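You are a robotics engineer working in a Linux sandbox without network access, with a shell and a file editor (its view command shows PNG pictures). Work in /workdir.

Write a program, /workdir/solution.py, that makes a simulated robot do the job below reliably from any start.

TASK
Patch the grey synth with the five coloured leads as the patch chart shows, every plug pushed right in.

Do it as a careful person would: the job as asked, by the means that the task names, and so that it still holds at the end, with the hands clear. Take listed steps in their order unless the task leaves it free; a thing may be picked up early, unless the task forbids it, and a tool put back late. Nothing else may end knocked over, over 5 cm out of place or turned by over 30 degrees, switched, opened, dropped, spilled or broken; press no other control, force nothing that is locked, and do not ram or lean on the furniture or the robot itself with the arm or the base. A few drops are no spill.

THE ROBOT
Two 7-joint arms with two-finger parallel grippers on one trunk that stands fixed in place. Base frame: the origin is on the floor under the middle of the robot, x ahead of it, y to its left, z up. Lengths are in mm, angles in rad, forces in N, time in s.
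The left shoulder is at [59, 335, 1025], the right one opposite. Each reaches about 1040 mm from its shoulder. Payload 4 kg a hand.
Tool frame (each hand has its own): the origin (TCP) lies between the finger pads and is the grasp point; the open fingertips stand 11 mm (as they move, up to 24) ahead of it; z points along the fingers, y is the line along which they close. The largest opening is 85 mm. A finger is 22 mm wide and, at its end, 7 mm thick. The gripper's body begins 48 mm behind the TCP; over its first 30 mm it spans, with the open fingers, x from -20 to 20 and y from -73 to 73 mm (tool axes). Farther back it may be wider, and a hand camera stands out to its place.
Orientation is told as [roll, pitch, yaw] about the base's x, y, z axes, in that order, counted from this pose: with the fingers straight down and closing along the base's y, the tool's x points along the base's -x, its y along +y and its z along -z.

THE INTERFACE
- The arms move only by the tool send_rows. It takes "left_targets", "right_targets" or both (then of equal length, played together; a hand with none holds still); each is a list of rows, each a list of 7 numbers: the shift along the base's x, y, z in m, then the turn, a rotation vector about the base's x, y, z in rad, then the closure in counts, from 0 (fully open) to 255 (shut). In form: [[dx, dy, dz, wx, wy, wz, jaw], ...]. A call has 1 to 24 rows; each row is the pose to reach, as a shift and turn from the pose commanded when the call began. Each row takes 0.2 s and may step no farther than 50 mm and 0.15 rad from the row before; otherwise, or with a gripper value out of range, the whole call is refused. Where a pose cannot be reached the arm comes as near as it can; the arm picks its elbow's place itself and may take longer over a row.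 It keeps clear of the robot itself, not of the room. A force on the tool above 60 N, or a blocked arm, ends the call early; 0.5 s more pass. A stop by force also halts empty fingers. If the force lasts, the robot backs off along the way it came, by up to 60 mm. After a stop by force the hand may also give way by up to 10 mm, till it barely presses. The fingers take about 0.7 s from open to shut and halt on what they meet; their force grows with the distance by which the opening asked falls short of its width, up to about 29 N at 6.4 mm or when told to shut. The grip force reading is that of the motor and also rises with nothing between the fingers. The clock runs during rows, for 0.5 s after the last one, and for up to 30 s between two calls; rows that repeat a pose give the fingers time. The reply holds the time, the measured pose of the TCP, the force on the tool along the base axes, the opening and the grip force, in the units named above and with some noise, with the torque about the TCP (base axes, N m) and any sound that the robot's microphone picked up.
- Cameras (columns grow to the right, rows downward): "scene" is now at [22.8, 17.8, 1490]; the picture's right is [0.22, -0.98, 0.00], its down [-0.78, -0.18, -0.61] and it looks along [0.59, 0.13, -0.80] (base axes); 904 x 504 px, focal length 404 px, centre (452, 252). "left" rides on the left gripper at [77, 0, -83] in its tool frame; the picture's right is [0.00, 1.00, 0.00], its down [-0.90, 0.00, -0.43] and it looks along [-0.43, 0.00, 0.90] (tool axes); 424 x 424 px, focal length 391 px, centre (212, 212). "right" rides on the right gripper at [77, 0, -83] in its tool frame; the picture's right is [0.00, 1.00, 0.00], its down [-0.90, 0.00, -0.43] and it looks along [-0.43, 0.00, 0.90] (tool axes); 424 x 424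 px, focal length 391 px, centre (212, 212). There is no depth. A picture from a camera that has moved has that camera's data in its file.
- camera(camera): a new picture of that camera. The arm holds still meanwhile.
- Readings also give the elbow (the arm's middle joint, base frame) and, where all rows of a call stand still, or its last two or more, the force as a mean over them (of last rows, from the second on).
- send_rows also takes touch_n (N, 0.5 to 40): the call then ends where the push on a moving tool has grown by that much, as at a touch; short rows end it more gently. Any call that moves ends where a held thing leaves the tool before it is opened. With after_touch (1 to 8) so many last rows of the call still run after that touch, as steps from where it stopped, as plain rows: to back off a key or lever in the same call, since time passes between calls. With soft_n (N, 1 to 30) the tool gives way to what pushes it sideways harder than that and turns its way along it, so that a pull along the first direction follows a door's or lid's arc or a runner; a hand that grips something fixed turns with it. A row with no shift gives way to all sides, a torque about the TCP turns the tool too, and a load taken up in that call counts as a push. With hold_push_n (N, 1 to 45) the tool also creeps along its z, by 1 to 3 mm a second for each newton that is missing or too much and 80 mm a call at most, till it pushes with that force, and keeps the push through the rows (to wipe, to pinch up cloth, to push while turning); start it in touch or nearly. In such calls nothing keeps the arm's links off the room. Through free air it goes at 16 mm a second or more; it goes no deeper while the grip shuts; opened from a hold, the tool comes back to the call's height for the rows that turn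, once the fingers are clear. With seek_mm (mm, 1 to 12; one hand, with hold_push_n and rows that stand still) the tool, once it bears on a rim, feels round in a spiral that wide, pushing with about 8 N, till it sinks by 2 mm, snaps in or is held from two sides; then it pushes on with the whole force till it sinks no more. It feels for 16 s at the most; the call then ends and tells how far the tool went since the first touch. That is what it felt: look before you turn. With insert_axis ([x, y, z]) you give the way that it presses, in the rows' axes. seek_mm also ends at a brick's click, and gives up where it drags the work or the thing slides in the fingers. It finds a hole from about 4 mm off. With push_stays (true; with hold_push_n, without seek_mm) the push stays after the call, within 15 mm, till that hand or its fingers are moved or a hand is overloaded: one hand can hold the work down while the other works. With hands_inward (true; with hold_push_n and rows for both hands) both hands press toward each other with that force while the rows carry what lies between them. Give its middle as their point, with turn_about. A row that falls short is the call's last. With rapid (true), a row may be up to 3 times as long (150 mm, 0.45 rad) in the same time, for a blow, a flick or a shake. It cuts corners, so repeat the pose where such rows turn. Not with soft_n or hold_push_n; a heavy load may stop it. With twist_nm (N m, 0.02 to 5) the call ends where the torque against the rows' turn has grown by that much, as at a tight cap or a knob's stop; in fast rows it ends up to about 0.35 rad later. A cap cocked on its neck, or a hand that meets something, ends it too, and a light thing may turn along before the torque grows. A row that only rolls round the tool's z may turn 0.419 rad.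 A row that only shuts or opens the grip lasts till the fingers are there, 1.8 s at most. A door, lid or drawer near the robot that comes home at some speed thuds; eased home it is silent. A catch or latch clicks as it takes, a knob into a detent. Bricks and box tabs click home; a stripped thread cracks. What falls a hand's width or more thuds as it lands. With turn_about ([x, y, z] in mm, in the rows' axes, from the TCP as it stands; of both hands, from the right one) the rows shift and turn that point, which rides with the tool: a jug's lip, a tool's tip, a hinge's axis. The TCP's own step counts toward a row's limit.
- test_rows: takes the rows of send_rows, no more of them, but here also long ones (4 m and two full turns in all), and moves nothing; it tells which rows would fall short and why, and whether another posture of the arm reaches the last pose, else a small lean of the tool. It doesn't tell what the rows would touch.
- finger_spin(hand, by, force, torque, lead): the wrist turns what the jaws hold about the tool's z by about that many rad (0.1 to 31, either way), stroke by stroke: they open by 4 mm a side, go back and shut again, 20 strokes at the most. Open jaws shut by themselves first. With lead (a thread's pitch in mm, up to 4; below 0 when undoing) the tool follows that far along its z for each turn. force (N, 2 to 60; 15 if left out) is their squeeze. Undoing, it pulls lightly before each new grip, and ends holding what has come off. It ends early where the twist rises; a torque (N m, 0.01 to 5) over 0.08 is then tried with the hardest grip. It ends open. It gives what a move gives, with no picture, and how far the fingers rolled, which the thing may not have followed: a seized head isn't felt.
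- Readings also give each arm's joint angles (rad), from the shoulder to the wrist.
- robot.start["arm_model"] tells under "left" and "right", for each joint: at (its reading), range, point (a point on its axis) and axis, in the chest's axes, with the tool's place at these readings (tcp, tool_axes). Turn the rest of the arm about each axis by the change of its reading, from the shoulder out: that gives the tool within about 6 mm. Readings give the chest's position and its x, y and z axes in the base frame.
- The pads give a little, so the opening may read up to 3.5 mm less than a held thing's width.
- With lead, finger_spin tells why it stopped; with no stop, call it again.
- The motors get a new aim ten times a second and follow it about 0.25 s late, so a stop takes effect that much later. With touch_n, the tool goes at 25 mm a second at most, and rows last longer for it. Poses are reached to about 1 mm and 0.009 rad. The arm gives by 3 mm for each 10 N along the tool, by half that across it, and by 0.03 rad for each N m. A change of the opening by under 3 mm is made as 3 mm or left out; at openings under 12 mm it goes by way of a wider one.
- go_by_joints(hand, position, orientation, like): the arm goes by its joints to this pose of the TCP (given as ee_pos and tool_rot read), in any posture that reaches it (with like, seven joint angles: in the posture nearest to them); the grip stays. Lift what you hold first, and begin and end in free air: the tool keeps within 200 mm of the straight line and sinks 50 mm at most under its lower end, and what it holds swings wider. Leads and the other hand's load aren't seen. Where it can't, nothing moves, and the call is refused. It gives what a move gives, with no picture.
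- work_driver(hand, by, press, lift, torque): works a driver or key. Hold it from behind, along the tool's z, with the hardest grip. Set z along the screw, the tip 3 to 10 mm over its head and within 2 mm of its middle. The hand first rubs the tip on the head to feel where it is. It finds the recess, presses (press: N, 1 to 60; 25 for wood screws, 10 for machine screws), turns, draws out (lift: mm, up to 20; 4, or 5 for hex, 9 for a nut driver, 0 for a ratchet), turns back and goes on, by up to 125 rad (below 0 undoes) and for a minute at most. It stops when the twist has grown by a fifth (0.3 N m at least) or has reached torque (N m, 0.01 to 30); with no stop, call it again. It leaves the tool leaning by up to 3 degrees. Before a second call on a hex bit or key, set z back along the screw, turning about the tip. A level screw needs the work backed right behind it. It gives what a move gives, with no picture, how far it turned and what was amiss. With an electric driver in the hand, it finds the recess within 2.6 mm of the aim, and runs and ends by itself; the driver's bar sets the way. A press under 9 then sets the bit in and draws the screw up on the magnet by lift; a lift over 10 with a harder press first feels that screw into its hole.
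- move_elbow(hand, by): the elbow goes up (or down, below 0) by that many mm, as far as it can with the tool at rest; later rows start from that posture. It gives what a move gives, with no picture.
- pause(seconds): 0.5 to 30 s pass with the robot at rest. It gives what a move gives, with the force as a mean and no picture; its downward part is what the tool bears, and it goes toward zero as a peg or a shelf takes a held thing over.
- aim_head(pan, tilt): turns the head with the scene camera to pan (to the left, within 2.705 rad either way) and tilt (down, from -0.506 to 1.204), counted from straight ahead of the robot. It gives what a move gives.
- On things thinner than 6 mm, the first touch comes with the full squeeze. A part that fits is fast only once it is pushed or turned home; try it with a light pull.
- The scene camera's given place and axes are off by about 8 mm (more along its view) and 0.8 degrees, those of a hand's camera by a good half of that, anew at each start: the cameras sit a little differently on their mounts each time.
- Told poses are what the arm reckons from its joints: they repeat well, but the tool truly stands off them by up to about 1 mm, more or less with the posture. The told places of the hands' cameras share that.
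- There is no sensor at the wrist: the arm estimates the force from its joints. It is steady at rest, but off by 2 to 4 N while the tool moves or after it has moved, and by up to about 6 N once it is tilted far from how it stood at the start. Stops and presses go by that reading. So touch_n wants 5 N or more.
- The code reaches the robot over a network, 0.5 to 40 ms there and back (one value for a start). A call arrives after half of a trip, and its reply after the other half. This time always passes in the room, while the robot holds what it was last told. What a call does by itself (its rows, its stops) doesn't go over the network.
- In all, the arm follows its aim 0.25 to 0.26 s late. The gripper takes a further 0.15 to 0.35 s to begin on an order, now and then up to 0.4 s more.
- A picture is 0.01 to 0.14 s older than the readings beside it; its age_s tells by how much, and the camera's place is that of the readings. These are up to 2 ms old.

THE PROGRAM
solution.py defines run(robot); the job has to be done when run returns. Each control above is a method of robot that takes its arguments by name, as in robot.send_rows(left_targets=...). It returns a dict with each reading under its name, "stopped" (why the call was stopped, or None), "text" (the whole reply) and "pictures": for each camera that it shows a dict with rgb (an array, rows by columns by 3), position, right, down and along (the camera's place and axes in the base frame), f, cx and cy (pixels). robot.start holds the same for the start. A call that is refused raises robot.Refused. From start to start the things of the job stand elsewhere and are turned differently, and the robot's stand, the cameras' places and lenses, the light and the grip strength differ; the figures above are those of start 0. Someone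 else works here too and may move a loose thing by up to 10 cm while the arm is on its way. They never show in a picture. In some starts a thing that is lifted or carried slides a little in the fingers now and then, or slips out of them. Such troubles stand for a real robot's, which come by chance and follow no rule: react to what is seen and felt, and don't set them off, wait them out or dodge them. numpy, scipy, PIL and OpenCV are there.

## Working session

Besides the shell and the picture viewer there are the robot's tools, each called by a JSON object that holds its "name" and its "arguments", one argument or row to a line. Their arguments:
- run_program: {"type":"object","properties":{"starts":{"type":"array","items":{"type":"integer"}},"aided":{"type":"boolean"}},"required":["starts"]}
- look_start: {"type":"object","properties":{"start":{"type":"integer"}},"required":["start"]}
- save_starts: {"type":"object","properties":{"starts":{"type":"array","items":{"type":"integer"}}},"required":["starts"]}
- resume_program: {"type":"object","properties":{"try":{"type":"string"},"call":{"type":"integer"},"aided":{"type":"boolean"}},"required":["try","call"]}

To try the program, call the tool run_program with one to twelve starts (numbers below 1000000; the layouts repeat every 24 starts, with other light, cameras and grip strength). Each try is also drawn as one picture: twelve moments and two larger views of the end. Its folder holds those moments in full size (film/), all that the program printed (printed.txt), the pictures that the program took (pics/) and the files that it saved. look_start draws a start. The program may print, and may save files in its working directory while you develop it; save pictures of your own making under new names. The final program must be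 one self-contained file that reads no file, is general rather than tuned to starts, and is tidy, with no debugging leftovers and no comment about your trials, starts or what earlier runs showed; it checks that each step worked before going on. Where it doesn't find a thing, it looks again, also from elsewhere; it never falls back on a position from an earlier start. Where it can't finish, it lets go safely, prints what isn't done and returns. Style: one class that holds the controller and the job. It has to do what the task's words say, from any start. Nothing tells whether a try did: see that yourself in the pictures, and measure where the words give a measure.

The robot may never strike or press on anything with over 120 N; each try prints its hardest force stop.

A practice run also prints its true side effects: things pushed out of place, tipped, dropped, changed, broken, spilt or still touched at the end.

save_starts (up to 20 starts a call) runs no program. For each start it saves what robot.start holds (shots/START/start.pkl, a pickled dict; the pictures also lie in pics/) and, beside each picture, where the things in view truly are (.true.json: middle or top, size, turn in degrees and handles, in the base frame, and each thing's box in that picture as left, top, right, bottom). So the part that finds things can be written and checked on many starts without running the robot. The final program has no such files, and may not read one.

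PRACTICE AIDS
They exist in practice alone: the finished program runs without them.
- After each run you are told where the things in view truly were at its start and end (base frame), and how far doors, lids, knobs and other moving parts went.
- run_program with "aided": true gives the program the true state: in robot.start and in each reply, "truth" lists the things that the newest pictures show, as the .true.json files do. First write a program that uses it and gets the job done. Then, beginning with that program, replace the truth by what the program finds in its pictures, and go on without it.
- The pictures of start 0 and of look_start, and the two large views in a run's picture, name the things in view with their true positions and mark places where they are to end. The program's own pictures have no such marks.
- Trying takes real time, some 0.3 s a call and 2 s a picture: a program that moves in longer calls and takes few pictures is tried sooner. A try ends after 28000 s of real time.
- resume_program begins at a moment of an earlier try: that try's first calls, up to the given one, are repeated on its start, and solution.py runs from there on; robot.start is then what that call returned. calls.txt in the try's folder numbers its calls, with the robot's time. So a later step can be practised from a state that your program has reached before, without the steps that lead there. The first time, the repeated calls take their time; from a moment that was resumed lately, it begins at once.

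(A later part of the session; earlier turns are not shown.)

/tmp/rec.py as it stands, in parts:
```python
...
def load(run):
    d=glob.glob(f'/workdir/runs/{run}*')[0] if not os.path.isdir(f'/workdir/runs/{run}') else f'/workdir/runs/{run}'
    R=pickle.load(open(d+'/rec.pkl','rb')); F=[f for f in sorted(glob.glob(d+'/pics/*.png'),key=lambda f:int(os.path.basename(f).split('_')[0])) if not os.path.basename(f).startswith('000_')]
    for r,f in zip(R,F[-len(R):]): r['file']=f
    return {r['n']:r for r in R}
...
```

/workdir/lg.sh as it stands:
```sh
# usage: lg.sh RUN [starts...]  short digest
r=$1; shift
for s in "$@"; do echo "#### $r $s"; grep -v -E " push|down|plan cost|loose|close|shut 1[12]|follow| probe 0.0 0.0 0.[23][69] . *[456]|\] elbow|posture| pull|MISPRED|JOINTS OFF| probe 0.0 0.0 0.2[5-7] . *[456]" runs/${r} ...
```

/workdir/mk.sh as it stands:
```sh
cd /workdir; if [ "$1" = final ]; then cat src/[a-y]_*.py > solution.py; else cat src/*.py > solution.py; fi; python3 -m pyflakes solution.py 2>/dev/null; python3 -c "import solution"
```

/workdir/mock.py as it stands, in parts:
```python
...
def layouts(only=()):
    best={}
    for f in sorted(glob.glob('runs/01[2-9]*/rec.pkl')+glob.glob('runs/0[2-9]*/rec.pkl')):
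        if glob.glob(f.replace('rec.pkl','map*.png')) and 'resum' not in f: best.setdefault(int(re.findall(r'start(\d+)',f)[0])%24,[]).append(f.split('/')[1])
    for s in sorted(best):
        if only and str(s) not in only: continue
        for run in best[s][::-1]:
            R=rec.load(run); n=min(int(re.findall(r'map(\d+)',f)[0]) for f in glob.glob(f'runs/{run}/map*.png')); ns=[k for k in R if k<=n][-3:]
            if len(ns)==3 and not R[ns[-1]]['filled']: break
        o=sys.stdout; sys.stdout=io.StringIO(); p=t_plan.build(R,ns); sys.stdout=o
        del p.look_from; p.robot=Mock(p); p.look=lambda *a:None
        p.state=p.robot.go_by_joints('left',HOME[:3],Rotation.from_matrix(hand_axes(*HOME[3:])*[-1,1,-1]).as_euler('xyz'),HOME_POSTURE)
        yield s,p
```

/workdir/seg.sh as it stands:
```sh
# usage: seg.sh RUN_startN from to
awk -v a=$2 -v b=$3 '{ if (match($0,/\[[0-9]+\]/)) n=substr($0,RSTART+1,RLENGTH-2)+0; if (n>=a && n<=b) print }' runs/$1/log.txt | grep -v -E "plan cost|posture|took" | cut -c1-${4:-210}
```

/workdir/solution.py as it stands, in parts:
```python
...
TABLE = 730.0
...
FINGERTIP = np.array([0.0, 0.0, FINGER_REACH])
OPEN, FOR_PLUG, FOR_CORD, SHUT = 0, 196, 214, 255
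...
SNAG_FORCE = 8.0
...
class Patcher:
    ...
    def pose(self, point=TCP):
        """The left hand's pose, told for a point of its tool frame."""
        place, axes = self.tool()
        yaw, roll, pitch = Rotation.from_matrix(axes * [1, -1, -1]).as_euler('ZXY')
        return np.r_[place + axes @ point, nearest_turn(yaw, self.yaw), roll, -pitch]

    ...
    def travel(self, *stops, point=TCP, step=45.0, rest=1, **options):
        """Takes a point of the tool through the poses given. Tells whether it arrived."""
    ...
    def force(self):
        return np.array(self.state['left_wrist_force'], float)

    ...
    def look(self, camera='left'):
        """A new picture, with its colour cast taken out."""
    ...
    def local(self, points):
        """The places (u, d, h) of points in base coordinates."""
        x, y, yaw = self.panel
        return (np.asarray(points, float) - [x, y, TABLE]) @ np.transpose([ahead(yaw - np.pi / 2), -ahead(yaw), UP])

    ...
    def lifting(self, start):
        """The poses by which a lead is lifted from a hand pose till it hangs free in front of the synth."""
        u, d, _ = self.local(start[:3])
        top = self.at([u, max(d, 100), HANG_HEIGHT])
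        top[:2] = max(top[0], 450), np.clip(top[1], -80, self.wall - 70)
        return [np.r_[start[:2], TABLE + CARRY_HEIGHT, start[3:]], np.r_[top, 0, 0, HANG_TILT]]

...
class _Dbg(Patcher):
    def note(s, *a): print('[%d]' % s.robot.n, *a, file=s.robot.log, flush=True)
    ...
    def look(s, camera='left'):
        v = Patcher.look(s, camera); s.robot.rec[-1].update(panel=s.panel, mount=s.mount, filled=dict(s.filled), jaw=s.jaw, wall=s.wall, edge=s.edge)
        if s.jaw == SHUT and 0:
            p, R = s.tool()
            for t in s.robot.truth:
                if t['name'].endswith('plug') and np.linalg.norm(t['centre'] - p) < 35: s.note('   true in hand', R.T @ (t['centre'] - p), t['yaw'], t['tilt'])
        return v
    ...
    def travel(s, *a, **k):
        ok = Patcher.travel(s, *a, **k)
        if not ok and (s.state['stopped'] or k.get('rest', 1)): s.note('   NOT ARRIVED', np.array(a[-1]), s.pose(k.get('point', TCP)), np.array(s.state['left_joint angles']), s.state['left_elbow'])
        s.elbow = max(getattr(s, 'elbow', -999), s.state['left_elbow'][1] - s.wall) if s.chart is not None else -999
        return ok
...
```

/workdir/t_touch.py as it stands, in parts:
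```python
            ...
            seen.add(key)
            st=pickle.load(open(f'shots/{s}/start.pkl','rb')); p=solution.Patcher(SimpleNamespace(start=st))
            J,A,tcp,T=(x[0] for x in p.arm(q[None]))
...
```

{"name": "run_program", "arguments": {
  "starts": [4,8,43,26,24,25,27,29,30,31,33,34],
  "aided": true
}}

```text
start 4: the program ran to its end; ended at 828 s after 393 calls; force stops 0; side effects: none; picture: runs/021_start4/film.png
truly, at the start (base frame, mm): green patch lead middle [448.0, 282.0, 733.0]; green plug middle [538.0, 310.0, 736.0], turned -85.0 degrees; green plug middle [541.0, 269.0, 736.0], turned -85.0 degrees; red patch lead middle [410.0, 223.0, 733.0]; red plug middle [504.0, 231.0, 736.0], turned -98.0 degrees; red plug middle [498.0, 189.0, 736.0], turned -98.0 degrees; white patch lead middle [412.0, 152.0, 733.0]; white plug middle [505.0, 150.0, 736.0], turned -104.0 degrees; white plug middle [495.0, 109.0, 736.0], turned -104.0 degrees; yellow patch lead middle [570.0, -114.0, 733.0]; yellow plug middle [653.0, -67.0, 736.0], turned -74.0 degrees; yellow plug middle [664.0, -108.0, 736.0], turned -74.0 degrees; blue patch lead middle [454.0, -96.0, 733.0]; blue plug middle [545.0, -72.0, 736.0], turned -89.0 degrees; blue plug middle [546.0, -114.0, 736.0], turned -89.0 degrees; lamp arm middle [558.0, -238.0, 759.0], turned -100.0 degrees
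truly, at the end (base frame, mm): green patch lead middle [572.0, 98.0, 764.0]; green plug middle [661.0, 122.0, 767.0], turned -94.0 degrees; green plug middle [657.0, 65.0, 802.0], turned -94.0 degrees; red patch lead middle [583.0, 218.0, 789.0]; red plug middle [663.0, 160.0, 767.0], turned -94.0 degrees; red plug middle [670.0, 254.0, 802.0], turned 86.0 degrees; white patch lead middle [568.0, 17.0, 772.0]; white plug middle [654.0, 27.0, 802.0], turned -94.0 degrees; white plug middle [653.0, 8.0, 767.0], turned 86.0 degrees; yellow patch lead middle [581.0, 170.0, 764.0]; yellow plug middle [669.0, 235.0, 767.0], turned -94.0 degrees; yellow plug middle [659.0, 103.0, 802.0], turned -95.0 degrees; blue patch lead middle [576.0, 127.0, 761.0]; blue plug middle [662.0, 141.0, 802.0], turned -95.0 degrees; blue plug middle [658.0, 84.0, 767.0], turned -94.0 degrees; patch synth middle [723.0, 127.0, 780.0], turned -94.0 degrees
filled 10 time 827.5 attempts 11

start 8: the program ran to its end; ended at 874 s after 405 calls; force stops 0; side effects: none; picture: runs/021_start8/film.png
truly, at the start (base frame, mm): green patch lead middle [596.0, 414.0, 733.0]; green plug middle [687.0, 392.0, 736.0], turned -116.0 degrees; green plug middle [668.0, 354.0, 736.0], turned -116.0 degrees; red patch lead middle [494.0, 269.0, 733.0]; red plug middle [585.0, 295.0, 736.0], turned -87.0 degrees; red plug middle [585.0, 253.0, 736.0], turned -84.0 degrees; white patch lead middle [461.0, 182.0, 733.0]; white plug middle [551.0, 188.0, 736.0], turned -95.0 degrees; white plug middle [553.0, 174.0, 736.0], turned -87.0 degrees; yellow patch lead middle [509.0, 97.0, 736.0]; yellow plug middle [593.0, 111.0, 737.0], turned 108.0 degrees; yellow plug middle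 [602.0, 85.0, 736.0], turned 77.0 degrees; blue patch lead middle [517.0, 23.0, 733.0]; blue plug middle [616.0, 3.0, 736.0], turned -110.0 degrees; blue plug middle [586.0, -27.0, 736.0], turned -106.0 degrees; model head middle [511.0, -206.0, 740.0], turned -60.0 degrees
truly, at the end (base frame, mm): green patch lead middle [596.0, 135.0, 764.0]; green plug middle [687.0, 145.0, 767.0], turned -103.0 degrees; green plug middle [674.0, 90.0, 802.0], turned -103.0 degrees; red patch lead middle [626.0, 252.0, 791.0]; red plug middle [696.0, 182.0, 767.0], turned -103.0 degrees; red plug middle [717.0, 275.0, 802.0], turned 77.0 degrees; white patch lead middle [585.0, 46.0, 795.0]; white plug middle [662.0, 34.0, 767.0], turned -103.0 degrees; white plug middle [666.0, 53.0, 802.0], turned 77.0 degrees; yellow patch lead middle [619.0, 211.0, 786.0]; yellow plug middle [683.0, 127.0, 802.0], turned 77.0 degrees; yellow plug middle [713.0, 256.0, 767.0], turned -103.0 degrees; blue patch lead middle [600.0, 156.0, 766.0]; blue plug middle [679.0, 108.0, 767.0], turned 77.0 degrees; blue plug middle [691.0, 164.0, 802.0], turned -103.0 degrees; patch synth middle [749.0, 141.0, 780.0], turned -103.0 degrees
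filled 10 time 874.0 attempts 12

start 43: the program ran to its end; ended at 837 s after 396 calls; force stops 0; side effects: none; picture: runs/021_start43/film.png
truly, at the start (base frame, mm): green patch lead middle [516.0, 381.0, 733.0]; green plug middle [605.0, 353.0, 736.0], turned -120.0 degrees; green plug middle [584.0, 317.0, 736.0], turned -120.0 degrees; red patch lead middle [429.0, 256.0, 733.0]; red plug middle [522.0, 243.0, 736.0], turned -111.0 degrees; red plug middle [507.0, 204.0, 736.0], turned -111.0 degrees; white patch lead middle [450.0, 86.0, 733.0]; white plug middle [536.0, 125.0, 736.0], turned -78.0 degrees; white plug middle [544.0, 84.0, 736.0], turned -78.0 degrees; yellow patch lead middle [454.0, 8.0, 733.0]; yellow plug middle [542.0, 40.0, 736.0], turned -83.0 degrees; yellow plug middle [547.0, -2.0, 736.0], turned -83.0 degrees; blue patch lead middle [568.0, -125.0, 733.0]; blue plug middle [662.0, -127.0, 736.0], turned -104.0 degrees; blue plug middle [651.0, -168.0, 736.0], turned -104.0 degrees; patch synth middle [650.0, 102.0, 780.0], turned -92.0 degrees
truly, at the end (base frame, mm): green patch lead middle [502.0, 68.0, 760.0]; green plug middle [588.0, 94.0, 767.0], turned -92.0 degrees; green plug middle [586.0, 37.0, 802.0], turned -92.0 degrees; red patch lead middle [508.0, 191.0, 781.0]; red plug middle [589.0, 132.0, 767.0], turned -92.0 degrees; red plug middle [593.0, 227.0, 802.0], turned 88.0 degrees; white patch lead middle [501.0, 6.0, 761.0]; white plug middle [585.0, 0.0, 802.0], turned -92.0 degrees; white plug middle [584.0, -19.0, 767.0], turned -92.0 degrees; yellow patch lead middle [504.0, 143.0, 773.0]; yellow plug middle [592.0, 208.0, 767.0], turned -92.0 degrees; yellow plug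 middle [587.0, 76.0, 802.0], turned -92.0 degrees; blue patch lead middle [501.0, 89.0, 765.0]; blue plug middle [587.0, 57.0, 767.0], turned 88.0 degrees; blue plug middle [589.0, 113.0, 802.0], turned -92.0 degrees; patch synth middle [650.0, 102.0, 780.0], turned -92.0 degrees
filled 10 time 837.4 attempts 11

start 26: the program ran to its end; ended at 816 s after 482 calls; force stops 0; side effects: patch yellow lead a on the floor; patch yellow lead b on the floor; picture: runs/021_start26/film.png
truly, at the start (base frame, mm): green patch lead middle [613.0, 293.0, 733.0]; green plug middle [703.0, 319.0, 736.0], turned -86.0 degrees; green plug middle [706.0, 277.0, 736.0], turned -86.0 degrees; red patch lead middle [463.0, 219.0, 733.0]; red plug middle [557.0, 223.0, 736.0], turned -101.0 degrees; red plug middle [549.0, 181.0, 736.0], turned -101.0 degrees; white patch lead middle [490.0, 142.0, 733.0]; white plug middle [583.0, 137.0, 736.0], turned -106.0 degrees; white plug middle [572.0, 96.0, 736.0], turned -106.0 degrees; yellow patch lead middle [488.0, 61.0, 733.0]; yellow plug middle [581.0, 46.0, 736.0], turned -112.0 degrees; yellow plug middle [565.0, 7.0, 736.0], turned -112.0 degrees; blue patch lead middle [504.0, -106.0, 733.0]; blue plug middle [590.0, -68.0, 736.0], turned -79.0 degrees; blue plug middle [598.0, -109.0, 736.0], turned -79.0 degrees; model head middle [511.0, -256.0, 740.0], turned -60.0 degrees
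truly, at the end (base frame, mm): green patch lead middle [606.0, -2.0, 764.0]; green plug middle [683.0, 49.0, 767.0], turned -76.0 degrees; green plug middle [697.0, -7.0, 802.0], turned -76.0 degrees; red patch lead middle [463.0, 219.0, 733.0]; red plug middle [557.0, 223.0, 736.0], turned -101.0 degrees; red plug middle [549.0, 181.0, 736.0], turned -101.0 degrees; white patch lead middle [627.0, -77.0, 773.0]; white plug middle [711.0, -62.0, 767.0], turned -76.0 degrees; white plug middle [706.0, -43.0, 802.0], turned 104.0 degrees; yellow patch lead middle [295.0, 39.0, 4.0]; yellow plug middle [277.0, 140.0, 6.0], turned 38.0 degrees; blue patch lead middle [600.0, 17.0, 770.0]; blue plug middle [692.0, 12.0, 767.0], turned 105.0 degrees; blue plug middle [678.0, 67.0, 802.0], turned -76.0 degrees; patch synth middle [740.0, 73.0, 780.0], turned -76.0 degrees; model hip block middle [515.0, -360.0, 742.0], turned -78.0 degrees
Not done: too many attempts failed. Leads not patched: red, yellow.
filled 6 time 816.4 attempts 7

start 24: the program ran to its end; ended at 806 s after 387 calls; force stops 0; side effects: none; picture: runs/021_start24/film.png
truly, at the start (base frame, mm): green patch lead middle [604.0, 402.0, 733.0]; green plug middle [698.0, 408.0, 736.0], turned -99.0 degrees; green plug middle [692.0, 366.0, 736.0], turned -99.0 degrees; red patch lead middle [557.0, 262.0, 733.0]; red plug middle [629.0, 322.0, 736.0], turned -63.0 degrees; red plug middle [648.0, 284.0, 736.0], turned -63.0 degrees; white patch lead middle [522.0, 154.0, 733.0]; white plug middle [616.0, 149.0, 736.0], turned -105.0 degrees; white plug middle [605.0, 109.0, 736.0], turned -105.0 degrees; yellow patch lead middle [470.0, 30.0, 733.0]; yellow plug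 middle [562.0, 52.0, 736.0], turned -90.0 degrees; yellow plug middle [562.0, 10.0, 736.0], turned -90.0 degrees; blue patch lead middle [518.0, -37.0, 733.0]; blue plug middle [609.0, -62.0, 736.0], turned -119.0 degrees; blue plug middle [589.0, -99.0, 736.0], turned -119.0 degrees; model head middle [511.0, -255.0, 740.0], turned -60.0 degrees
truly, at the end (base frame, mm): green patch lead middle [580.0, 26.0, 784.0]; green plug middle [668.0, 6.0, 802.0], turned 93.0 degrees; green plug middle [665.0, 63.0, 767.0], turned -87.0 degrees; red patch lead middle [576.0, 150.0, 792.0]; red plug middle [663.0, 101.0, 767.0], turned -88.0 degrees; red plug middle [658.0, 196.0, 802.0], turned 92.0 degrees; white patch lead middle [584.0, -48.0, 774.0]; white plug middle [670.0, -51.0, 767.0], turned -87.0 degrees; white plug middle [669.0, -32.0, 802.0], turned 93.0 degrees; yellow patch lead middle [627.0, 88.0, 784.0]; yellow plug middle [659.0, 177.0, 767.0], turned 93.0 degrees; yellow plug middle [665.0, 44.0, 802.0], turned 93.0 degrees; blue patch lead middle [577.0, 47.0, 771.0]; blue plug middle [667.0, 25.0, 767.0], turned 93.0 degrees; blue plug middle [664.0, 82.0, 802.0], turned -87.0 degrees; patch synth middle [726.0, 75.0, 780.0], turned -87.0 degrees
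filled 10 time 806.0 attempts 11

start 25: the program ran to its end; ended at 793 s after 379 calls; force stops 0; side effects: none; picture: runs/021_start25/film.png
truly, at the start (base frame, mm): green patch lead middle [603.0, 371.0, 733.0]; green plug middle [693.0, 398.0, 736.0], turned -85.0 degrees; green plug middle [696.0, 357.0, 736.0], turned -85.0 degrees; red patch lead middle [508.0, 251.0, 733.0]; red plug middle [602.0, 258.0, 736.0], turned -99.0 degrees; red plug middle [595.0, 217.0, 736.0], turned -99.0 degrees; white patch lead middle [515.0, 157.0, 733.0]; white plug middle [605.0, 129.0, 736.0], turned -120.0 degrees; white plug middle [584.0, 93.0, 736.0], turned -120.0 degrees; yellow patch lead middle [488.0, 26.0, 733.0]; yellow plug middle [579.0, 51.0, 736.0], turned -87.0 degrees; yellow plug middle [581.0, 9.0, 736.0], turned -87.0 degrees; blue patch lead middle [483.0, -102.0, 733.0]; blue plug middle [576.0, -87.0, 736.0], turned -94.0 degrees; blue plug middle [573.0, -129.0, 736.0], turned -94.0 degrees; model head middle [511.0, -255.0, 740.0], turned -60.0 degrees
truly, at the end (base frame, mm): green patch lead middle [575.0, 77.0, 764.0]; green plug middle [665.0, 93.0, 767.0], turned -99.0 degrees; green plug middle [656.0, 37.0, 802.0], turned -99.0 degrees; red patch lead middle [597.0, 196.0, 788.0]; red plug middle [671.0, 130.0, 767.0], turned -99.0 degrees; red plug middle [686.0, 224.0, 802.0], turned 81.0 degrees; white patch lead middle [571.0, -14.0, 767.0]; white plug middle [650.0, -1.0, 802.0], turned -99.0 degrees; white plug middle [647.0, -20.0, 767.0], turned 81.0 degrees; yellow patch lead middle [590.0, 148.0, 783.0]; yellow plug middle [662.0, 74.0, 802.0], turned 81.0 degrees; yellow plug middle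 [684.0, 205.0, 767.0], turned -99.0 degrees; blue patch lead middle [579.0, 105.0, 764.0]; blue plug middle [668.0, 112.0, 802.0], turned -100.0 degrees; blue plug middle [659.0, 55.0, 767.0], turned -99.0 degrees; patch synth middle [728.0, 92.0, 780.0], turned -99.0 degrees
filled 10 time 792.9 attempts 11

start 27: the program ran to its end; ended at 912 s after 422 calls; force stops 0; side effects: none; picture: runs/021_start27/film.png
truly, at the start (base frame, mm): green patch lead middle [431.0, 274.0, 733.0]; green plug middle [506.0, 327.0, 736.0], turned -65.0 degrees; green plug middle [524.0, 294.0, 736.0], turned -69.0 degrees; red patch lead middle [457.0, 208.0, 733.0]; red plug middle [548.0, 228.0, 736.0], turned -87.0 degrees; red plug middle [548.0, 186.0, 736.0], turned -93.0 degrees; white patch lead middle [460.0, 137.0, 733.0]; white plug middle [552.0, 156.0, 736.0], turned -91.0 degrees; white plug middle [551.0, 114.0, 736.0], turned -91.0 degrees; yellow patch lead middle [434.0, 46.0, 733.0]; yellow plug middle [525.0, 71.0, 736.0], turned -88.0 degrees; yellow plug middle [527.0, 29.0, 736.0], turned -88.0 degrees; blue patch lead middle [436.0, -50.0, 733.0]; blue plug middle [524.0, -17.0, 736.0], turned -83.0 degrees; blue plug middle [530.0, -59.0, 736.0], turned -83.0 degrees; lamp arm middle [558.0, -238.0, 759.0], turned -100.0 degrees
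truly, at the end (base frame, mm): green patch lead middle [518.0, 81.0, 782.0]; green plug middle [599.0, 44.0, 802.0], turned 81.0 degrees; green plug middle [607.0, 100.0, 767.0], turned -99.0 degrees; red patch lead middle [543.0, 189.0, 777.0]; red plug middle [628.0, 232.0, 802.0], turned -99.0 degrees; red plug middle [613.0, 138.0, 767.0], turned 81.0 degrees; white patch lead middle [506.0, 6.0, 778.0]; white plug middle [590.0, -12.0, 767.0], turned -99.0 degrees; white plug middle [593.0, 7.0, 802.0], turned 81.0 degrees; yellow patch lead middle [532.0, 152.0, 771.0]; yellow plug middle [604.0, 82.0, 802.0], turned 81.0 degrees; yellow plug middle [625.0, 213.0, 767.0], turned 81.0 degrees; blue patch lead middle [522.0, 112.0, 762.0]; blue plug middle [610.0, 119.0, 802.0], turned -99.0 degrees; blue plug middle [602.0, 63.0, 767.0], turned -99.0 degrees; patch synth middle [670.0, 100.0, 780.0], turned -99.0 degrees
filled 10 time 912.1 attempts 12

start 29: the program ran to its end; ended at 821 s after 381 calls; force stops 0; side effects: none; picture: runs/021_start29/film.png
truly, at the start (base frame, mm): green patch lead middle [474.0, 345.0, 733.0]; green plug middle [567.0, 353.0, 736.0], turned -98.0 degrees; green plug middle [561.0, 311.0, 736.0], turned -98.0 degrees; red patch lead middle [533.0, 206.0, 733.0]; red plug middle [624.0, 228.0, 736.0], turned -86.0 degrees; red plug middle [626.0, 192.0, 736.0], turned -90.0 degrees; white patch lead middle [515.0, 143.0, 733.0]; white plug middle [608.0, 129.0, 736.0], turned -108.0 degrees; white plug middle [593.0, 92.0, 736.0], turned -112.0 degrees; yellow patch lead middle [501.0, 26.0, 733.0]; yellow plug middle [594.0, 40.0, 736.0], turned -94.0 degrees; yellow plug middle [591.0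, -2.0, 736.0], turned -94.0 degrees; blue patch lead middle [583.0, -127.0, 733.0]; blue plug middle [672.0, -96.0, 736.0], turned -84.0 degrees; blue plug middle [676.0, -138.0, 736.0], turned -84.0 degrees; patch synth middle [767.0, 135.0, 780.0], turned -100.0 degrees
truly, at the end (base frame, mm): green patch lead middle [613.0, 118.0, 765.0]; green plug middle [705.0, 136.0, 767.0], turned -100.0 degrees; green plug middle [695.0, 80.0, 802.0], turned -100.0 degrees; red patch lead middle [638.0, 229.0, 767.0]; red plug middle [712.0, 174.0, 767.0], turned 80.0 degrees; red plug middle [729.0, 267.0, 802.0], turned 80.0 degrees; white patch lead middle [603.0, 47.0, 765.0]; white plug middle [685.0, 24.0, 767.0], turned -100.0 degrees; white plug middle [689.0, 43.0, 802.0], turned -100.0 degrees; yellow patch lead middle [632.0, 190.0, 764.0]; yellow plug middle [725.0, 248.0, 767.0], turned -100.0 degrees; yellow plug middle [702.0, 117.0, 802.0], turned -100.0 degrees; blue patch lead middle [623.0, 153.0, 778.0]; blue plug middle [699.0, 99.0, 767.0], turned -100.0 degrees; blue plug middle [709.0, 155.0, 802.0], turned 80.0 degrees; patch synth middle [768.0, 135.0, 780.0], turned -100.0 degrees
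filled 10 time 820.9 attempts 11

start 30: the program ran to its end; ended at 960 s after 457 calls; force stops 0; side effects: none; picture: runs/021_start30/film.png
truly, at the start (base frame, mm): green patch lead middle [517.0, 470.0, 733.0]; green plug middle [605.0, 439.0, 736.0], turned -122.0 degrees; green plug middle [583.0, 403.0, 736.0], turned -122.0 degrees; red patch lead middle [460.0, 318.0, 733.0]; red plug middle [553.0, 306.0, 736.0], turned -111.0 degrees; red plug middle [538.0, 267.0, 736.0], turned -111.0 degrees; white patch lead middle [462.0, 134.0, 733.0]; white plug middle [545.0, 176.0, 736.0], turned -76.0 degrees; white plug middle [556.0, 136.0, 736.0], turned -76.0 degrees; yellow patch lead middle [440.0, 49.0, 733.0]; yellow plug middle [527.0, 86.0, 736.0], turned -79.0 degrees; yellow plug middle [534.0, 45.0, 736.0], turned -79.0 degrees; blue patch lead middle [556.0, -84.0, 733.0]; blue plug middle [649.0, -70.0, 736.0], turned -95.0 degrees; blue plug middle [645.0, -112.0, 736.0], turned -95.0 degrees; model head middle [461.0, -205.0, 740.0], turned -60.0 degrees
truly, at the end (base frame, mm): green patch lead middle [516.0, 92.0, 785.0]; green plug middle [600.0, 62.0, 802.0], turned 86.0 degrees; green plug middle [604.0, 119.0, 767.0], turned -94.0 degrees; red patch lead middle [523.0, 210.0, 772.0]; red plug middle [614.0, 252.0, 802.0], turned -94.0 degrees; red plug middle [607.0, 157.0, 767.0], turned -94.0 degrees; white patch lead middle [511.0, 19.0, 773.0]; white plug middle [596.0, 6.0, 767.0], turned -94.0 degrees; white plug middle [598.0, 25.0, 802.0], turned 86.0 degrees; yellow patch lead middle [527.0, 177.0, 776.0]; yellow plug middle [612.0, 233.0, 767.0], turned 86.0 degrees; yellow plug middle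 [603.0, 100.0, 802.0], turned -93.0 degrees; blue patch lead middle [518.0, 115.0, 763.0]; blue plug middle [602.0, 81.0, 767.0], turned 86.0 degrees; blue plug middle [606.0, 138.0, 802.0], turned -94.0 degrees; patch synth middle [666.0, 124.0, 780.0], turned -94.0 degrees
filled 10 time 960.3 attempts 11

start 31: the program ran to its end; ended at 893 s after 425 calls; force stops 0; side effects: none; picture: runs/021_start31/film.png
truly, at the start (base frame, mm): green patch lead middle [603.0, 352.0, 733.0]; green plug middle [690.0, 387.0, 736.0], turned -81.0 degrees; green plug middle [697.0, 345.0, 736.0], turned -81.0 degrees; red patch lead middle [501.0, 248.0, 733.0]; red plug middle [595.0, 249.0, 736.0], turned -103.0 degrees; red plug middle [586.0, 208.0, 736.0], turned -102.0 degrees; white patch lead middle [502.0, 133.0, 733.0]; white plug middle [595.0, 126.0, 736.0], turned -107.0 degrees; white plug middle [583.0, 86.0, 736.0], turned -107.0 degrees; yellow patch lead middle [454.0, 39.0, 733.0]; yellow plug middle [548.0, 43.0, 736.0], turned -100.0 degrees; yellow plug middle [541.0, 2.0, 736.0], turned -100.0 degrees; blue patch lead middle [595.0, -146.0, 733.0]; blue plug middle [666.0, -85.0, 736.0], turned -62.0 degrees; blue plug middle [685.0, -122.0, 736.0], turned -62.0 degrees; patch synth middle [709.0, 132.0, 780.0], turned -91.0 degrees
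truly, at the end (base frame, mm): green patch lead middle [560.0, 96.0, 764.0]; green plug middle [647.0, 124.0, 767.0], turned -91.0 degrees; green plug middle [646.0, 67.0, 802.0], turned -91.0 degrees; red patch lead middle [562.0, 208.0, 772.0]; red plug middle [650.0, 257.0, 802.0], turned -91.0 degrees; red plug middle [648.0, 162.0, 767.0], turned -91.0 degrees; white patch lead middle [566.0, 8.0, 767.0]; white plug middle [645.0, 29.0, 802.0], turned -91.0 degrees; white plug middle [645.0, 10.0, 767.0], turned 89.0 degrees; yellow patch lead middle [565.0, 167.0, 769.0]; yellow plug middle [647.0, 105.0, 802.0], turned 89.0 degrees; yellow plug middle [649.0, 238.0, 767.0], turned -91.0 degrees; blue patch lead middle [561.0, 123.0, 762.0]; blue plug middle [648.0, 143.0, 802.0], turned -91.0 degrees; blue plug middle [646.0, 86.0, 767.0], turned -91.0 degrees; patch synth middle [709.0, 132.0, 780.0], turned -91.0 degrees
filled 10 time 892.7 attempts 13

start 33: the program ran to its end; ended at 817 s after 386 calls; force stops 0; side effects: none; picture: runs/021_start33/film.png
truly, at the start (base frame, mm): green patch lead middle [464.0, 277.0, 733.0]; green plug middle [545.0, 324.0, 736.0], turned -73.0 degrees; green plug middle [557.0, 284.0, 736.0], turned -73.0 degrees; red patch lead middle [458.0, 194.0, 734.0]; red plug middle [541.0, 240.0, 736.0], turned -74.0 degrees; red plug middle [551.0, 200.0, 736.0], turned -75.0 degrees; white patch lead middle [472.0, 137.0, 734.0]; white plug middle [566.0, 131.0, 736.0], turned -102.0 degrees; white plug middle [553.0, 92.0, 736.0], turned -104.0 degrees; yellow patch lead middle [475.0, 40.0, 733.0]; yellow plug middle [569.0, 41.0, 736.0], turned -102.0 degrees; yellow plug middle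 [560.0, 0.0, 736.0], turned -102.0 degrees; blue patch lead middle [474.0, -95.0, 733.0]; blue plug middle [567.0, -81.0, 736.0], turned -95.0 degrees; blue plug middle [563.0, -123.0, 736.0], turned -95.0 degrees; model head middle [511.0, -256.0, 740.0], turned -60.0 degrees
truly, at the end (base frame, mm): green patch lead middle [577.0, 71.0, 765.0]; green plug middle [668.0, 85.0, 767.0], turned -100.0 degrees; green plug middle [658.0, 29.0, 802.0], turned -100.0 degrees; red patch lead middle [603.0, 189.0, 790.0]; red plug middle [675.0, 122.0, 767.0], turned -101.0 degrees; red plug middle [692.0, 215.0, 802.0], turned 80.0 degrees; white patch lead middle [569.0, -2.0, 762.0]; white plug middle [648.0, -28.0, 767.0], turned 80.0 degrees; white plug middle [651.0, -9.0, 802.0], turned 80.0 degrees; yellow patch lead middle [594.0, 141.0, 784.0]; yellow plug middle [665.0, 66.0, 802.0], turned 79.0 degrees; yellow plug middle [689.0, 197.0, 767.0], turned -100.0 degrees; blue patch lead middle [579.0, 92.0, 769.0]; blue plug middle [661.0, 47.0, 767.0], turned 79.0 degrees; blue plug middle [671.0, 104.0, 802.0], turned -101.0 degrees; patch synth middle [730.0, 83.0, 780.0], turned -100.0 degrees
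filled 10 time 816.6 attempts 11

start 34: the program ran to its end; ended at 819 s after 392 calls; force stops 0; side effects: none; picture: runs/021_start34/film.png
truly, at the start (base frame, mm): green patch lead middle [577.0, 432.0, 733.0]; green plug middle [644.0, 498.0, 736.0], turned -58.0 degrees; green plug middle [666.0, 462.0, 736.0], turned -58.0 degrees; red patch lead middle [422.0, 302.0, 733.0]; red plug middle [512.0, 329.0, 736.0], turned -86.0 degrees; red plug middle [515.0, 287.0, 736.0], turned -86.0 degrees; white patch lead middle [452.0, 242.0, 733.0]; white plug middle [546.0, 247.0, 736.0], turned -99.0 degrees; white plug middle [539.0, 206.0, 736.0], turned -99.0 degrees; yellow patch lead middle [426.0, 108.0, 733.0]; yellow plug middle [512.0, 145.0, 736.0], turned -80.0 degrees; yellow plug middle [520.0, 104.0, 736.0], turned -80.0 degrees; blue patch lead middle [557.0, -6.0, 733.0]; blue plug middle [651.0, -13.0, 736.0], turned -108.0 degrees; blue plug middle [638.0, -53.0, 736.0], turned -108.0 degrees; model head middle [461.0, -156.0, 740.0], turned -60.0 degrees
truly, at the end (base frame, mm): green patch lead middle [584.0, 105.0, 782.0]; green plug middle [673.0, 111.0, 802.0], turned 110.0 degrees; green plug middle [654.0, 165.0, 767.0], turned -70.0 degrees; red patch lead middle [545.0, 223.0, 789.0]; red plug middle [641.0, 201.0, 767.0], turned -71.0 degrees; red plug middle [610.0, 290.0, 802.0], turned 110.0 degrees; white patch lead middle [607.0, 37.0, 775.0]; white plug middle [692.0, 58.0, 767.0], turned -70.0 degrees; white plug middle [686.0, 76.0, 802.0], turned 110.0 degrees; yellow patch lead middle [564.0, 177.0, 764.0]; yellow plug middle [616.0, 273.0, 767.0], turned -71.0 degrees; yellow plug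 middle [660.0, 147.0, 802.0], turned -70.0 degrees; blue patch lead middle [575.0, 134.0, 760.0]; blue plug middle [648.0, 183.0, 802.0], turned -71.0 degrees; blue plug middle [667.0, 129.0, 767.0], turned -70.0 degrees; patch synth middle [709.0, 195.0, 780.0], turned -70.0 degrees
filled 10 time 818.7 attempts 11
```

```bash
cd /workdir && cp -r src src_021 && W=170 H=30 sh lg.sh 021 26; W=170 H=60 sh lg.sh 021 4 8 43 24 25 27 29 30 31 33 34 | grep -v -E "\] == (red|green|blue|white|yellow) [0-9]|panel|inspect|\] end" | cut -c1-130; ls runs/021_start26/map* | head -12 | tr '\n' ' '
```

```text
#### 021 26
[2] NOT ARRIVED [ 520. 200. 1010. -3.14 0. -0. ] [ 519.8 199.4 1009.8 3.14 -0. -0. ] [ 0.85 0.55 0.97 1.45 -0.45 1.38 -3.01] [213.1, 165.9, 1380.8]
[19] panel [692.65 59.61 0.25] [ 0.75 3.14 2.58 0. -0.02 0.01] 40 wall 484 edge 391 
[25] == blue 3 (141, 134, -3) room 37 L[139. 105.]
[60] == blue 11 (103, 185, -99) room 80 
[91] == green 10 (-249, -75, -10) room 35 L[144. 105.]
[114] probe 0.0 0.0 0.53 [ 4.22 -0.42 -0.35] [-4.1 -1.5 0.5] roll 0.52
[126] == green 5 (163, 184, -92) room 100 
[154] == white 13 (-100, 87, -30) room 34 L[-11. 135.]
[188] == white 6 (11, 210, 104) room 27 
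[217] == yellow lay
[219] pinch at (-79, 199, -26) (-86, 212, -32) 0.0
[227] lane 2.9 [120. 180. 340.] [-140. 180. 14.]
[229] stalled [-1.9 0.1 -0.8] 0.4
 [230] ['heard: thud, thud, thud, thud']
[240] == yellow lay
[246] == yellow lay
[252] == yellow lay
[258] == yellow lay
[266] == yellow lay
[272] == yellow lay
[278] == yellow lay
[284] == yellow lay
[292] == yellow lay
[298] == yellow lay
[304] == yellow lay
[310] == yellow lay
[318] == yellow lay
[324] == yellow lay
[330] == yellow lay
[336] == yellow lay
#### 021 4
 [11] stopped (left hand): the arm was blocked (upper arm on something outside); the commanded pose is now the measu ['the left up
 [12] stopped in row 4 (left hand): the arm was blocked (upper arm on something outside); the commanded pose is now ['the left upp
[12] NOT ARRIVED [572.62 216.26 831.84 -0.03 0. 0.78] [ 564. 231.2 1049.8 0.18 -0.41 0.94] [ 2.17 -0.35 1.66 2.32 -1.08 -0.6 0.6 ]
 [14] ['the left upper arm leant on something, up to 20 N']
[297] == white lay
[300] pinch at (-14, 207, -8) (-17, 221, -14) 0.0
[308] lane 2.8 [ 30. 150. 340.] [290. 150. 14.]
#### 021 8
[159] == yellow lay
[161] pinch at (117, 190, 13) (83, 202, -5) 0.0
[167] lane 2.4 [ 60. 150. 340.] [320. 150. 14.]
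[313] == white lay
[315] pinch at (31, 214, 25) (35, 225, 19) 0.0
[323] lane 2.9 [ 60. 150. 340.] [320. 150. 14.]
#### 021 43
[2] NOT ARRIVED [ 520. 200. 1010. -3.14 0. -0. ] [ 520.2 199.1 1010.3 3.14 -0. -0. ] [-0.06 0.49 -0.54 1.41 0.26 1.32 2.65] [254.0
[294] == white lay
[297] pinch at (51, 174, 8) (32, 203, 92) 0.0
[304] lane 2.9 [ -0. 150. 340.] [-260. 150. 14.]
#### 021 24
[223] == yellow lay
[225] pinch at (55, 203, -3) (56, 187, -3) 0.0
[233] lane 2.9 [ -0. 150. 340.] [-260. 150. 14.]
#### 021 25
[2] NOT ARRIVED [ 520. 200. 1010. -3.14 0. 0. ] [ 520.2 199.3 1009.4 3.14 -0. 0. ] [-0.07 0.5 -0.56 1.4 0.27 1.32 2.64] [255.9, 35
[281] == white lay
[284] pinch at (-18, 202, -21) (-11, 186, -21) 0.0
[292] lane 2.7 [ -0. 150. 340.] [-260. 150. 14.]
#### 021 27
[4] NOT ARRIVED [ 520. 200. 1010. -3.14 0. 0. ] [ 492.8 310.4 1035.7 3.14 0. -0. ] [ 0.43 0.33 0.54 1.53 -0.17 1.33 -3.01] [190.0,
[166] == yellow lay
[168] pinch at (71, 199, 21) (75, 211, 15) 0.0
[176] lane 2.7 [ 60. 120. 340.] [320. 120. 14.]
[281] probe 0.0 0.0 0.26 [ 3.67 0.17 -1.88] [-4.2 -0.2 -3. ] roll 0.0
[323] == red lay
[326] pinch at (-47, 202, 9) (-51, 188, 9) 0.0
[333] lane 3.1 [ 0. 150. 340.] [-260. 150. 14.]
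#### 021 29
[288] == red lay
[290] pinch at (-49, 197, 10) (-48, 209, 10) 0.0
[296] lane 3.2 [ 60. 150. 340.] [320. 150. 14.]
[301] stalled [1.2 0.2 0.7] 0.0
#### 021 30
[225] == yellow lay
[227] pinch at (76, 199, 22) (71, 185, 22) 0.0
[235] lane 2.7 [ 60. 150. 340.] [320. 150. 14.]
[287] == yellow again 7 [ 29. 135.]
 [297] ['heard: pop']
[315] probe 0.0 0.0 0.26 [ 0.31 -0.9 -0.68] [-10.8 1.1 4.4] roll 0.0
[320] probe 0.0 2.0 0.26 [ 3.69 -1.01 0.42] [-4.4 0. -3.3] roll 0.0
#### 021 31
[226] == red lay
[229] pinch at (-91, 185, -11) (-89, 165, -5) 0.0
[237] lane 2.9 [ 30. 150. 340.] [290. 150. 14.]
[251] == white lay
[254] pinch at (17, 186, -17) (13, 198, -23) 0.0
[261] lane 2.9 [ 0. 150. 340.] [-260. 150. 14.]
#### 021 33
[291] == white lay
[293] pinch at (-103, 226, 10) (-98, 205, -32) 0.0
[301] lane 3.2 [ 30. 150. 340.] [290. 150. 14.]
[370] probe 0.0 0.0 0.27 [ 3.64 -0. -0.81] [-4.1 0.6 0. ] roll 0.0
#### 021 34
[208] probe 0.0 0.0 0.26 [ 0.2 -0.02 0.06] [-8.7 -2.2 0.9] roll 0.0
[212] probe 0.0 2.0 0.26 [0.58 0.4 2.16] [-11.5 -1.6 2.5] roll 0.0
[217] probe 0.0 -2.0 0.26 [ 4.36 -0.67 -3.44] [-4.1 -0.8 -0.7] roll 0.0
[229] == yellow lay
[231] pinch at (-27, 200, -8) (-31, 218, -14) 0.0
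[239] lane 2.9 [150. 180. 340.] [-110. 180. 14.]
runs/021_start26/map025.png runs/021_start26/map060.png runs/021_start26/map091.png runs/021_start26/map126.png runs/021_start26/map154.png runs/021_start26/map188.png runs/021_start26/map217.png runs/021_start26/map240.png runs/021_start26/map246.png runs/021_start26/map252.png runs/021_start26/map258.png runs/021_start26/map266.png 
```

```bash
cd /workdir && sh seg.sh 021_start4 0 24 300; sh seg.sh 020_start4 0 24 200; sh seg.sh 021_start26 217 232; sed -n 222,232p runs/021_start26/calls.txt | cut -c1-200; python3 rec.py 021_start26 3 1.2 215 217 219; ls runs/021_start26/film | tr '\n' ' '
```

```text
   [4] JOINTS OFF [-1.   -0.02 -0.93  1.63 -0.01  1.52  0.07] [ 0.19 -0.    0.19  0.    0.   -0.   -0.01]
   [11] JOINTS OFF [ 2.89  0.39  2.91  2.44 -0.81  0.43  0.76] [-1.16 -0.67 -1.72 -0.19 -0.5  -0.99 -0.13]
   [11] stopped (left hand): the arm was blocked (upper arm on something outside); the commanded pose is now the measu ['the left upper arm leant on something, up to 89 N', 'stopped (left hand): the arm was blocked (upper arm on something outside); the commanded pose is now the measured one']
   [12] stopped in row 4 (left hand): the arm was blocked (upper arm on something outside); the commanded pose is now  ['the left upper arm leant on something, up to 45 N', 'stopped in row 4 (left hand): the arm was blocked (upper arm on something outside); the commanded pose is now the measured one
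[12]    NOT ARRIVED [572.62 216.26 831.84  -0.03   0.     0.78] [ 564.    231.2  1049.8     0.18   -0.41    0.94] [ 2.17 -0.35  1.66  2.32 -1.08 -0.6   0.6 ] [149.2, 438.1, 1422.0]
   [14]  ['the left upper arm leant on something, up to 20 N']
[17]    MISPREDICTED [ 1.02  0.77  0.42  1.96 -1.88 -0.46  0.76] [ 1.44  1.1   1.18  1.97 -0.95  0.3  -0.36]
[23] panel [674.35 129.51  -0.07] [ 8.58 -4.12 -2.95 -0.01 -0.    0.  ] 36 wall 478 edge 346 {'red': (0, 9), 'yellow': (4, 7), 'green': (5, 10), 'blue': (3, 11), 'white': (6, 13)}
   [4] JOINTS OFF [-1.   -0.02 -0.93  1.63 -0.01  1.52  0.07] [ 0.19 -0.    0.19  0.    0.   -0.   -0.01]
[16]    MISPREDICTED [ 0.99  0.77  0.39  1.96 -1.86 -0.47  0.75] [ 1.44  1.1   1.18  1.98 -0.96  0.29 -0.35]
[22] panel [674.52 129.08  -0.07] [ 8.92 -4.04 -2.99 -0.01 -0.    0.01] 44 wall 477 edge 347 {'red': (0, 9), 'yellow': (4, 7), 'green': (5, 10), 'blue': (3, 11), 'white': (6, 13)}
[217] loose R(-190, 92, -26) R(-152, 110, -26) Y(-13, 112, -37) Y(2, 149, -28)
[217] == yellow lay
[219] pinch at (-79, 199, -26) (-86, 212, -32) 0.0
[224] down [-0.1  -0.2   0.3   0.   -0.   -0.01] [0.9 0.5 1.8]
[227] lane 2.9 [120. 180. 340.] [-140.  180.   14.]
[229]    stalled [-1.9  0.1 -0.8] 0.4
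   [230]  ['heard: thud, thud, thud, thud']
222 446.5 s send_rows
223 447.4 s send_rows
224 449.1 s send_rows
225 450.3 s send_rows
226 451.4 s send_rows
227 452.3 s send_rows
228 456.6 s send_rows
229 467.7 s send_rows
230 469.0 s send_rows
231 470.0 s send_rows
232 471.1 s send_rows
00_0s.png 01_36s.png 02_60s.png 03_105s.png 04_135s.png 05_200s.png 06_253s.png 07_354s.png 08_441s.png 09_618s.png 10_725s.png 11_816s.png 
```

View /workdir/v/a.png

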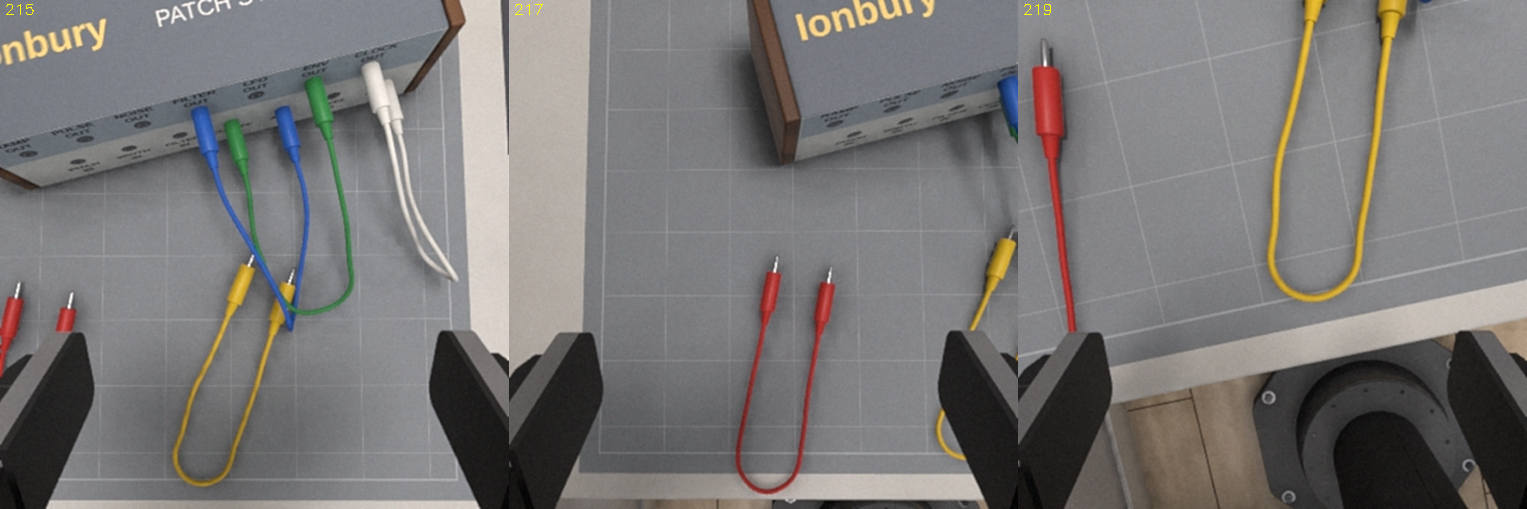

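```bash
cd /workdir && cat e4d.py; cat mkexp.py; cat e4.py | head -20
```

```text
MODEL={'left': {'at': [0.34697, 0.3194, 0.72728, 1.39382, -0.21066, 1.50709, -2.77385], 'range': [[-3.05433, 3.05433], [-2.19911, 2.19911], [-3.05433, 3.05433], [0.03491, 2.53073], [-3.05433, 3.05433], [-2.04204, 2.04204], [-3.05433, 3.05433]], 'point': [[60.0, 330.0, -128.4], [61.8, 335.1, 0.0], [126.1, 318.6, 199.7], [190.4, 290.3, 398.1], [386.6, 359.3, 383.5], [485.3, 397.2, 376.8], [485.4, 397.0, 209.3]], 'axis': [[0.0, 0.0, -1.0], [0.3401, 0.9404, 0.0], [0.2953, -0.1068, 0.9494], [-0.3396, 0.9171, 0.2088], [0.9311, 0.3592, -0.0638], [-0.36, 0.933, 0.0001], [-0.0001, 0.0001, -1.0]], 'slides': [False, False, False, False, False, False, False], 'tcp': [485.3, 397.1, 67.3], 'tool_axes': [[-1.0, -0.0004, 0.0001], [-0.0004, 1.0, 0.0001], [-0.0001, 0.0001, -1.0]]}}
PANEL=[701.79248362488, 205.88942018899203, -0.3517479537726984]
MOUNT=[-1.6664896973635748, -1.1698567928895158, 6.8637925127498365, 0.003207470247941464, 0.006307868368380756, 0.0020958435762682744]
FILLED={5: 'green', 10: 'green', 11: 'blue', 3: 'blue', 4: 'yellow', 7: 'yellow', 13: 'white'}
import sys
src=open('/workdir/sol_keep.py').read()
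open('/workdir/solution.py','w').write(src+'\n\n'+open(sys.argv[1]).read())


class _Exp(_Dbg):
    def patch_all(s):
        import pickle
        R = {r['n']: r for r in pickle.load(open('/workdir/runs/018_start21/rec.pkl', 'rb'))} if False else None
        s.robot.start = dict(s.robot.start, arm_model=MODEL)
        s.panel, s.mount, s.filled, s.wall, s.edge, s.jaw = np.array(PANEL), np.array(MOUNT), dict(FILLED), 534, 401, SHUT
        s.offsets = [np.array([0.0, 0.0, 0.6])]
        hold = SimpleNamespace(tip=tip_in(GRIPS[0]), tilt=0.26)
        s.travel(s.in_front(6), point=hold.tip, rest=3)
        s.note('RESULT', s.insert(hold, 6))
        s.look()
        s.note([(t['name'], t['centre'], t['yaw']) for t in s.robot.truth if 'synth' in t['name']])
_Dbg = _Exp
```

```bash
cd /workdir && cat > mkres.py <<'EOF'
# usage: mkres.py RUN_startN call body.py  -> solution.py = debug build + experiment
import sys,pickle,subprocess,re
run,call,body=sys.argv[1],int(sys.argv[2]),open(sys.argv[3]).read()
subprocess.run('sh mk.sh',shell=True)
R=[r for r in pickle.load(open(f'runs/{run}/rec.pkl','rb')) if r['n']<=call][-1]
s=int(re.findall(r'start(\d+)',run)[0])%24
M=pickle.load(open(f'shots/{s}/start.pkl','rb'))['arm_model']
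open('solution.py','a').write(f'''

class _Exp(_Dbg):
    def patch_all(s):
        s.robot.start = dict(s.robot.start, arm_model={dict(left=M['left'])!r})
        s.panel, s.mount, s.filled, s.wall, s.edge = np.array({list(map(float,R['panel']))}), np.array({list(map(float,R['mount']))}), {dict(R['filled'])!r}, {float(R['wall'])}, {float(R['edge'])}
        s.patch = {{'red':(0,9),'yellow':(4,7),'green':(5,10),'blue':(3,11),'white':(6,13)}}; s.chart = 0
'''+''.join('        '+l+'\n' for l in body.splitlines())+'''
    def run(s): s.patch_all()
_Dbg = _Exp
''')
EOF
cat > /tmp/b.py <<'EOF'
s.jaw = SHUT
start = s.pose(FINGERTIP); a, b = s.lifting(start)
for p in [*np.linspace(start, a, 4)[1:], *np.linspace(a, b, 12)[1:]]:
    s.travel(p, point=FINGERTIP, step=15, rest=2, touch_n=SNAG_FORCE)
    s.look('scene'); s.look()
    s.note('h', round(p[2] - TABLE), s.state['left_grip_width'], s.force(), [np.round(s.local(t['centre'])) for t in s.robot.truth if 'yellow plug' in t['name']])
    if s.state['left_grip_width'] < 1: break
EOF
python3 mkres.py 021_start26 227 /tmp/b.py; tail -22 solution.py | cut -c1-150
```

```text
    r = _Robot(robot); p = _Dbg(r)
    try: p.run()
    except Exception: _tb.print_exc(file=r.log); print('EXC')
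    p.note('end', p.state['time_s'], 'real', round(_tm.time() - r.t0), 'elbow', round(p.elbow), len(p.filled)); print('filled', len(p.filled), 'time',
    _pk.dump(r.rec, open('rec.pkl', 'wb'))


class _Exp(_Dbg):
    def patch_all(s):
        s.robot.start = dict(s.robot.start, arm_model={'left': {'at': [0.46094, 0.29479, 0.65939, 1.65614, -0.1885, 1.25419, -2.90562], 'range': [[-3.
        s.panel, s.mount, s.filled, s.wall, s.edge = np.array([692.3683758989085, 59.38390113822978, 0.24649778784443827]), np.array([0.74883569997985
        s.patch = {'red':(0,9),'yellow':(4,7),'green':(5,10),'blue':(3,11),'white':(6,13)}; s.chart = 0
        s.jaw = SHUT
        start = s.pose(FINGERTIP); a, b = s.lifting(start)
        for p in [*np.linspace(start, a, 4)[1:], *np.linspace(a, b, 12)[1:]]:
            s.travel(p, point=FINGERTIP, step=15, rest=2, touch_n=SNAG_FORCE)
            s.look('scene'); s.look()
            s.note('h', round(p[2] - TABLE), s.state['left_grip_width'], s.force(), [np.round(s.local(t['centre'])) for t in s.robot.truth if 'yellow 
            if s.state['left_grip_width'] < 1: break

    def run(s): s.patch_all()
_Dbg = _Exp
```

{"name": "resume_program", "arguments": {
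  "try": "021_start26",
  "call": 227,
  "aided": true
}}

```text
start 26: the program ran to its end; ended at 466 s after 18 calls; force stops 0; side effects: patch yellow lead is still touched; picture: runs/022_start26/film.png
truly, at the start (base frame, mm): green patch lead middle [613.0, 293.0, 733.0]; green plug middle [703.0, 319.0, 736.0], turned -86.0 degrees; green plug middle [706.0, 277.0, 736.0], turned -86.0 degrees; red patch lead middle [463.0, 219.0, 733.0]; red plug middle [557.0, 223.0, 736.0], turned -101.0 degrees; red plug middle [549.0, 181.0, 736.0], turned -101.0 degrees; white patch lead middle [490.0, 142.0, 733.0]; white plug middle [583.0, 137.0, 736.0], turned -106.0 degrees; white plug middle [572.0, 96.0, 736.0], turned -106.0 degrees; yellow patch lead middle [488.0, 61.0, 733.0]; yellow plug middle [581.0, 46.0, 736.0], turned -112.0 degrees; yellow plug middle [565.0, 7.0, 736.0], turned -112.0 degrees; blue patch lead middle [504.0, -106.0, 733.0]; blue plug middle [590.0, -68.0, 736.0], turned -79.0 degrees; blue plug middle [598.0, -109.0, 736.0], turned -79.0 degrees; model head middle [511.0, -256.0, 740.0], turned -60.0 degrees
truly, at the end (base frame, mm): green patch lead middle [606.0, -1.0, 764.0]; green plug middle [683.0, 49.0, 767.0], turned -76.0 degrees; green plug middle [697.0, -7.0, 802.0], turned -76.0 degrees; red patch lead middle [463.0, 219.0, 733.0]; red plug middle [557.0, 223.0, 736.0], turned -101.0 degrees; red plug middle [549.0, 181.0, 736.0], turned -101.0 degrees; white patch lead middle [627.0, -77.0, 773.0]; white plug middle [711.0, -62.0, 767.0], turned -76.0 degrees; white plug middle [706.0, -43.0, 802.0], turned 104.0 degrees; yellow patch lead middle [479.0, 84.0, 843.0]; yellow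 plug middle [507.0, 82.0, 792.0], turned 170.0 degrees; yellow plug middle [530.0, 47.0, 749.0], turned 165.0 degrees; blue patch lead middle [600.0, 17.0, 770.0]; blue plug middle [692.0, 12.0, 767.0], turned 105.0 degrees; blue plug middle [678.0, 67.0, 802.0], turned -76.0 degrees; patch synth middle [740.0, 73.0, 780.0], turned -76.0 degrees
filled 6 time 465.6 attempts 0
```

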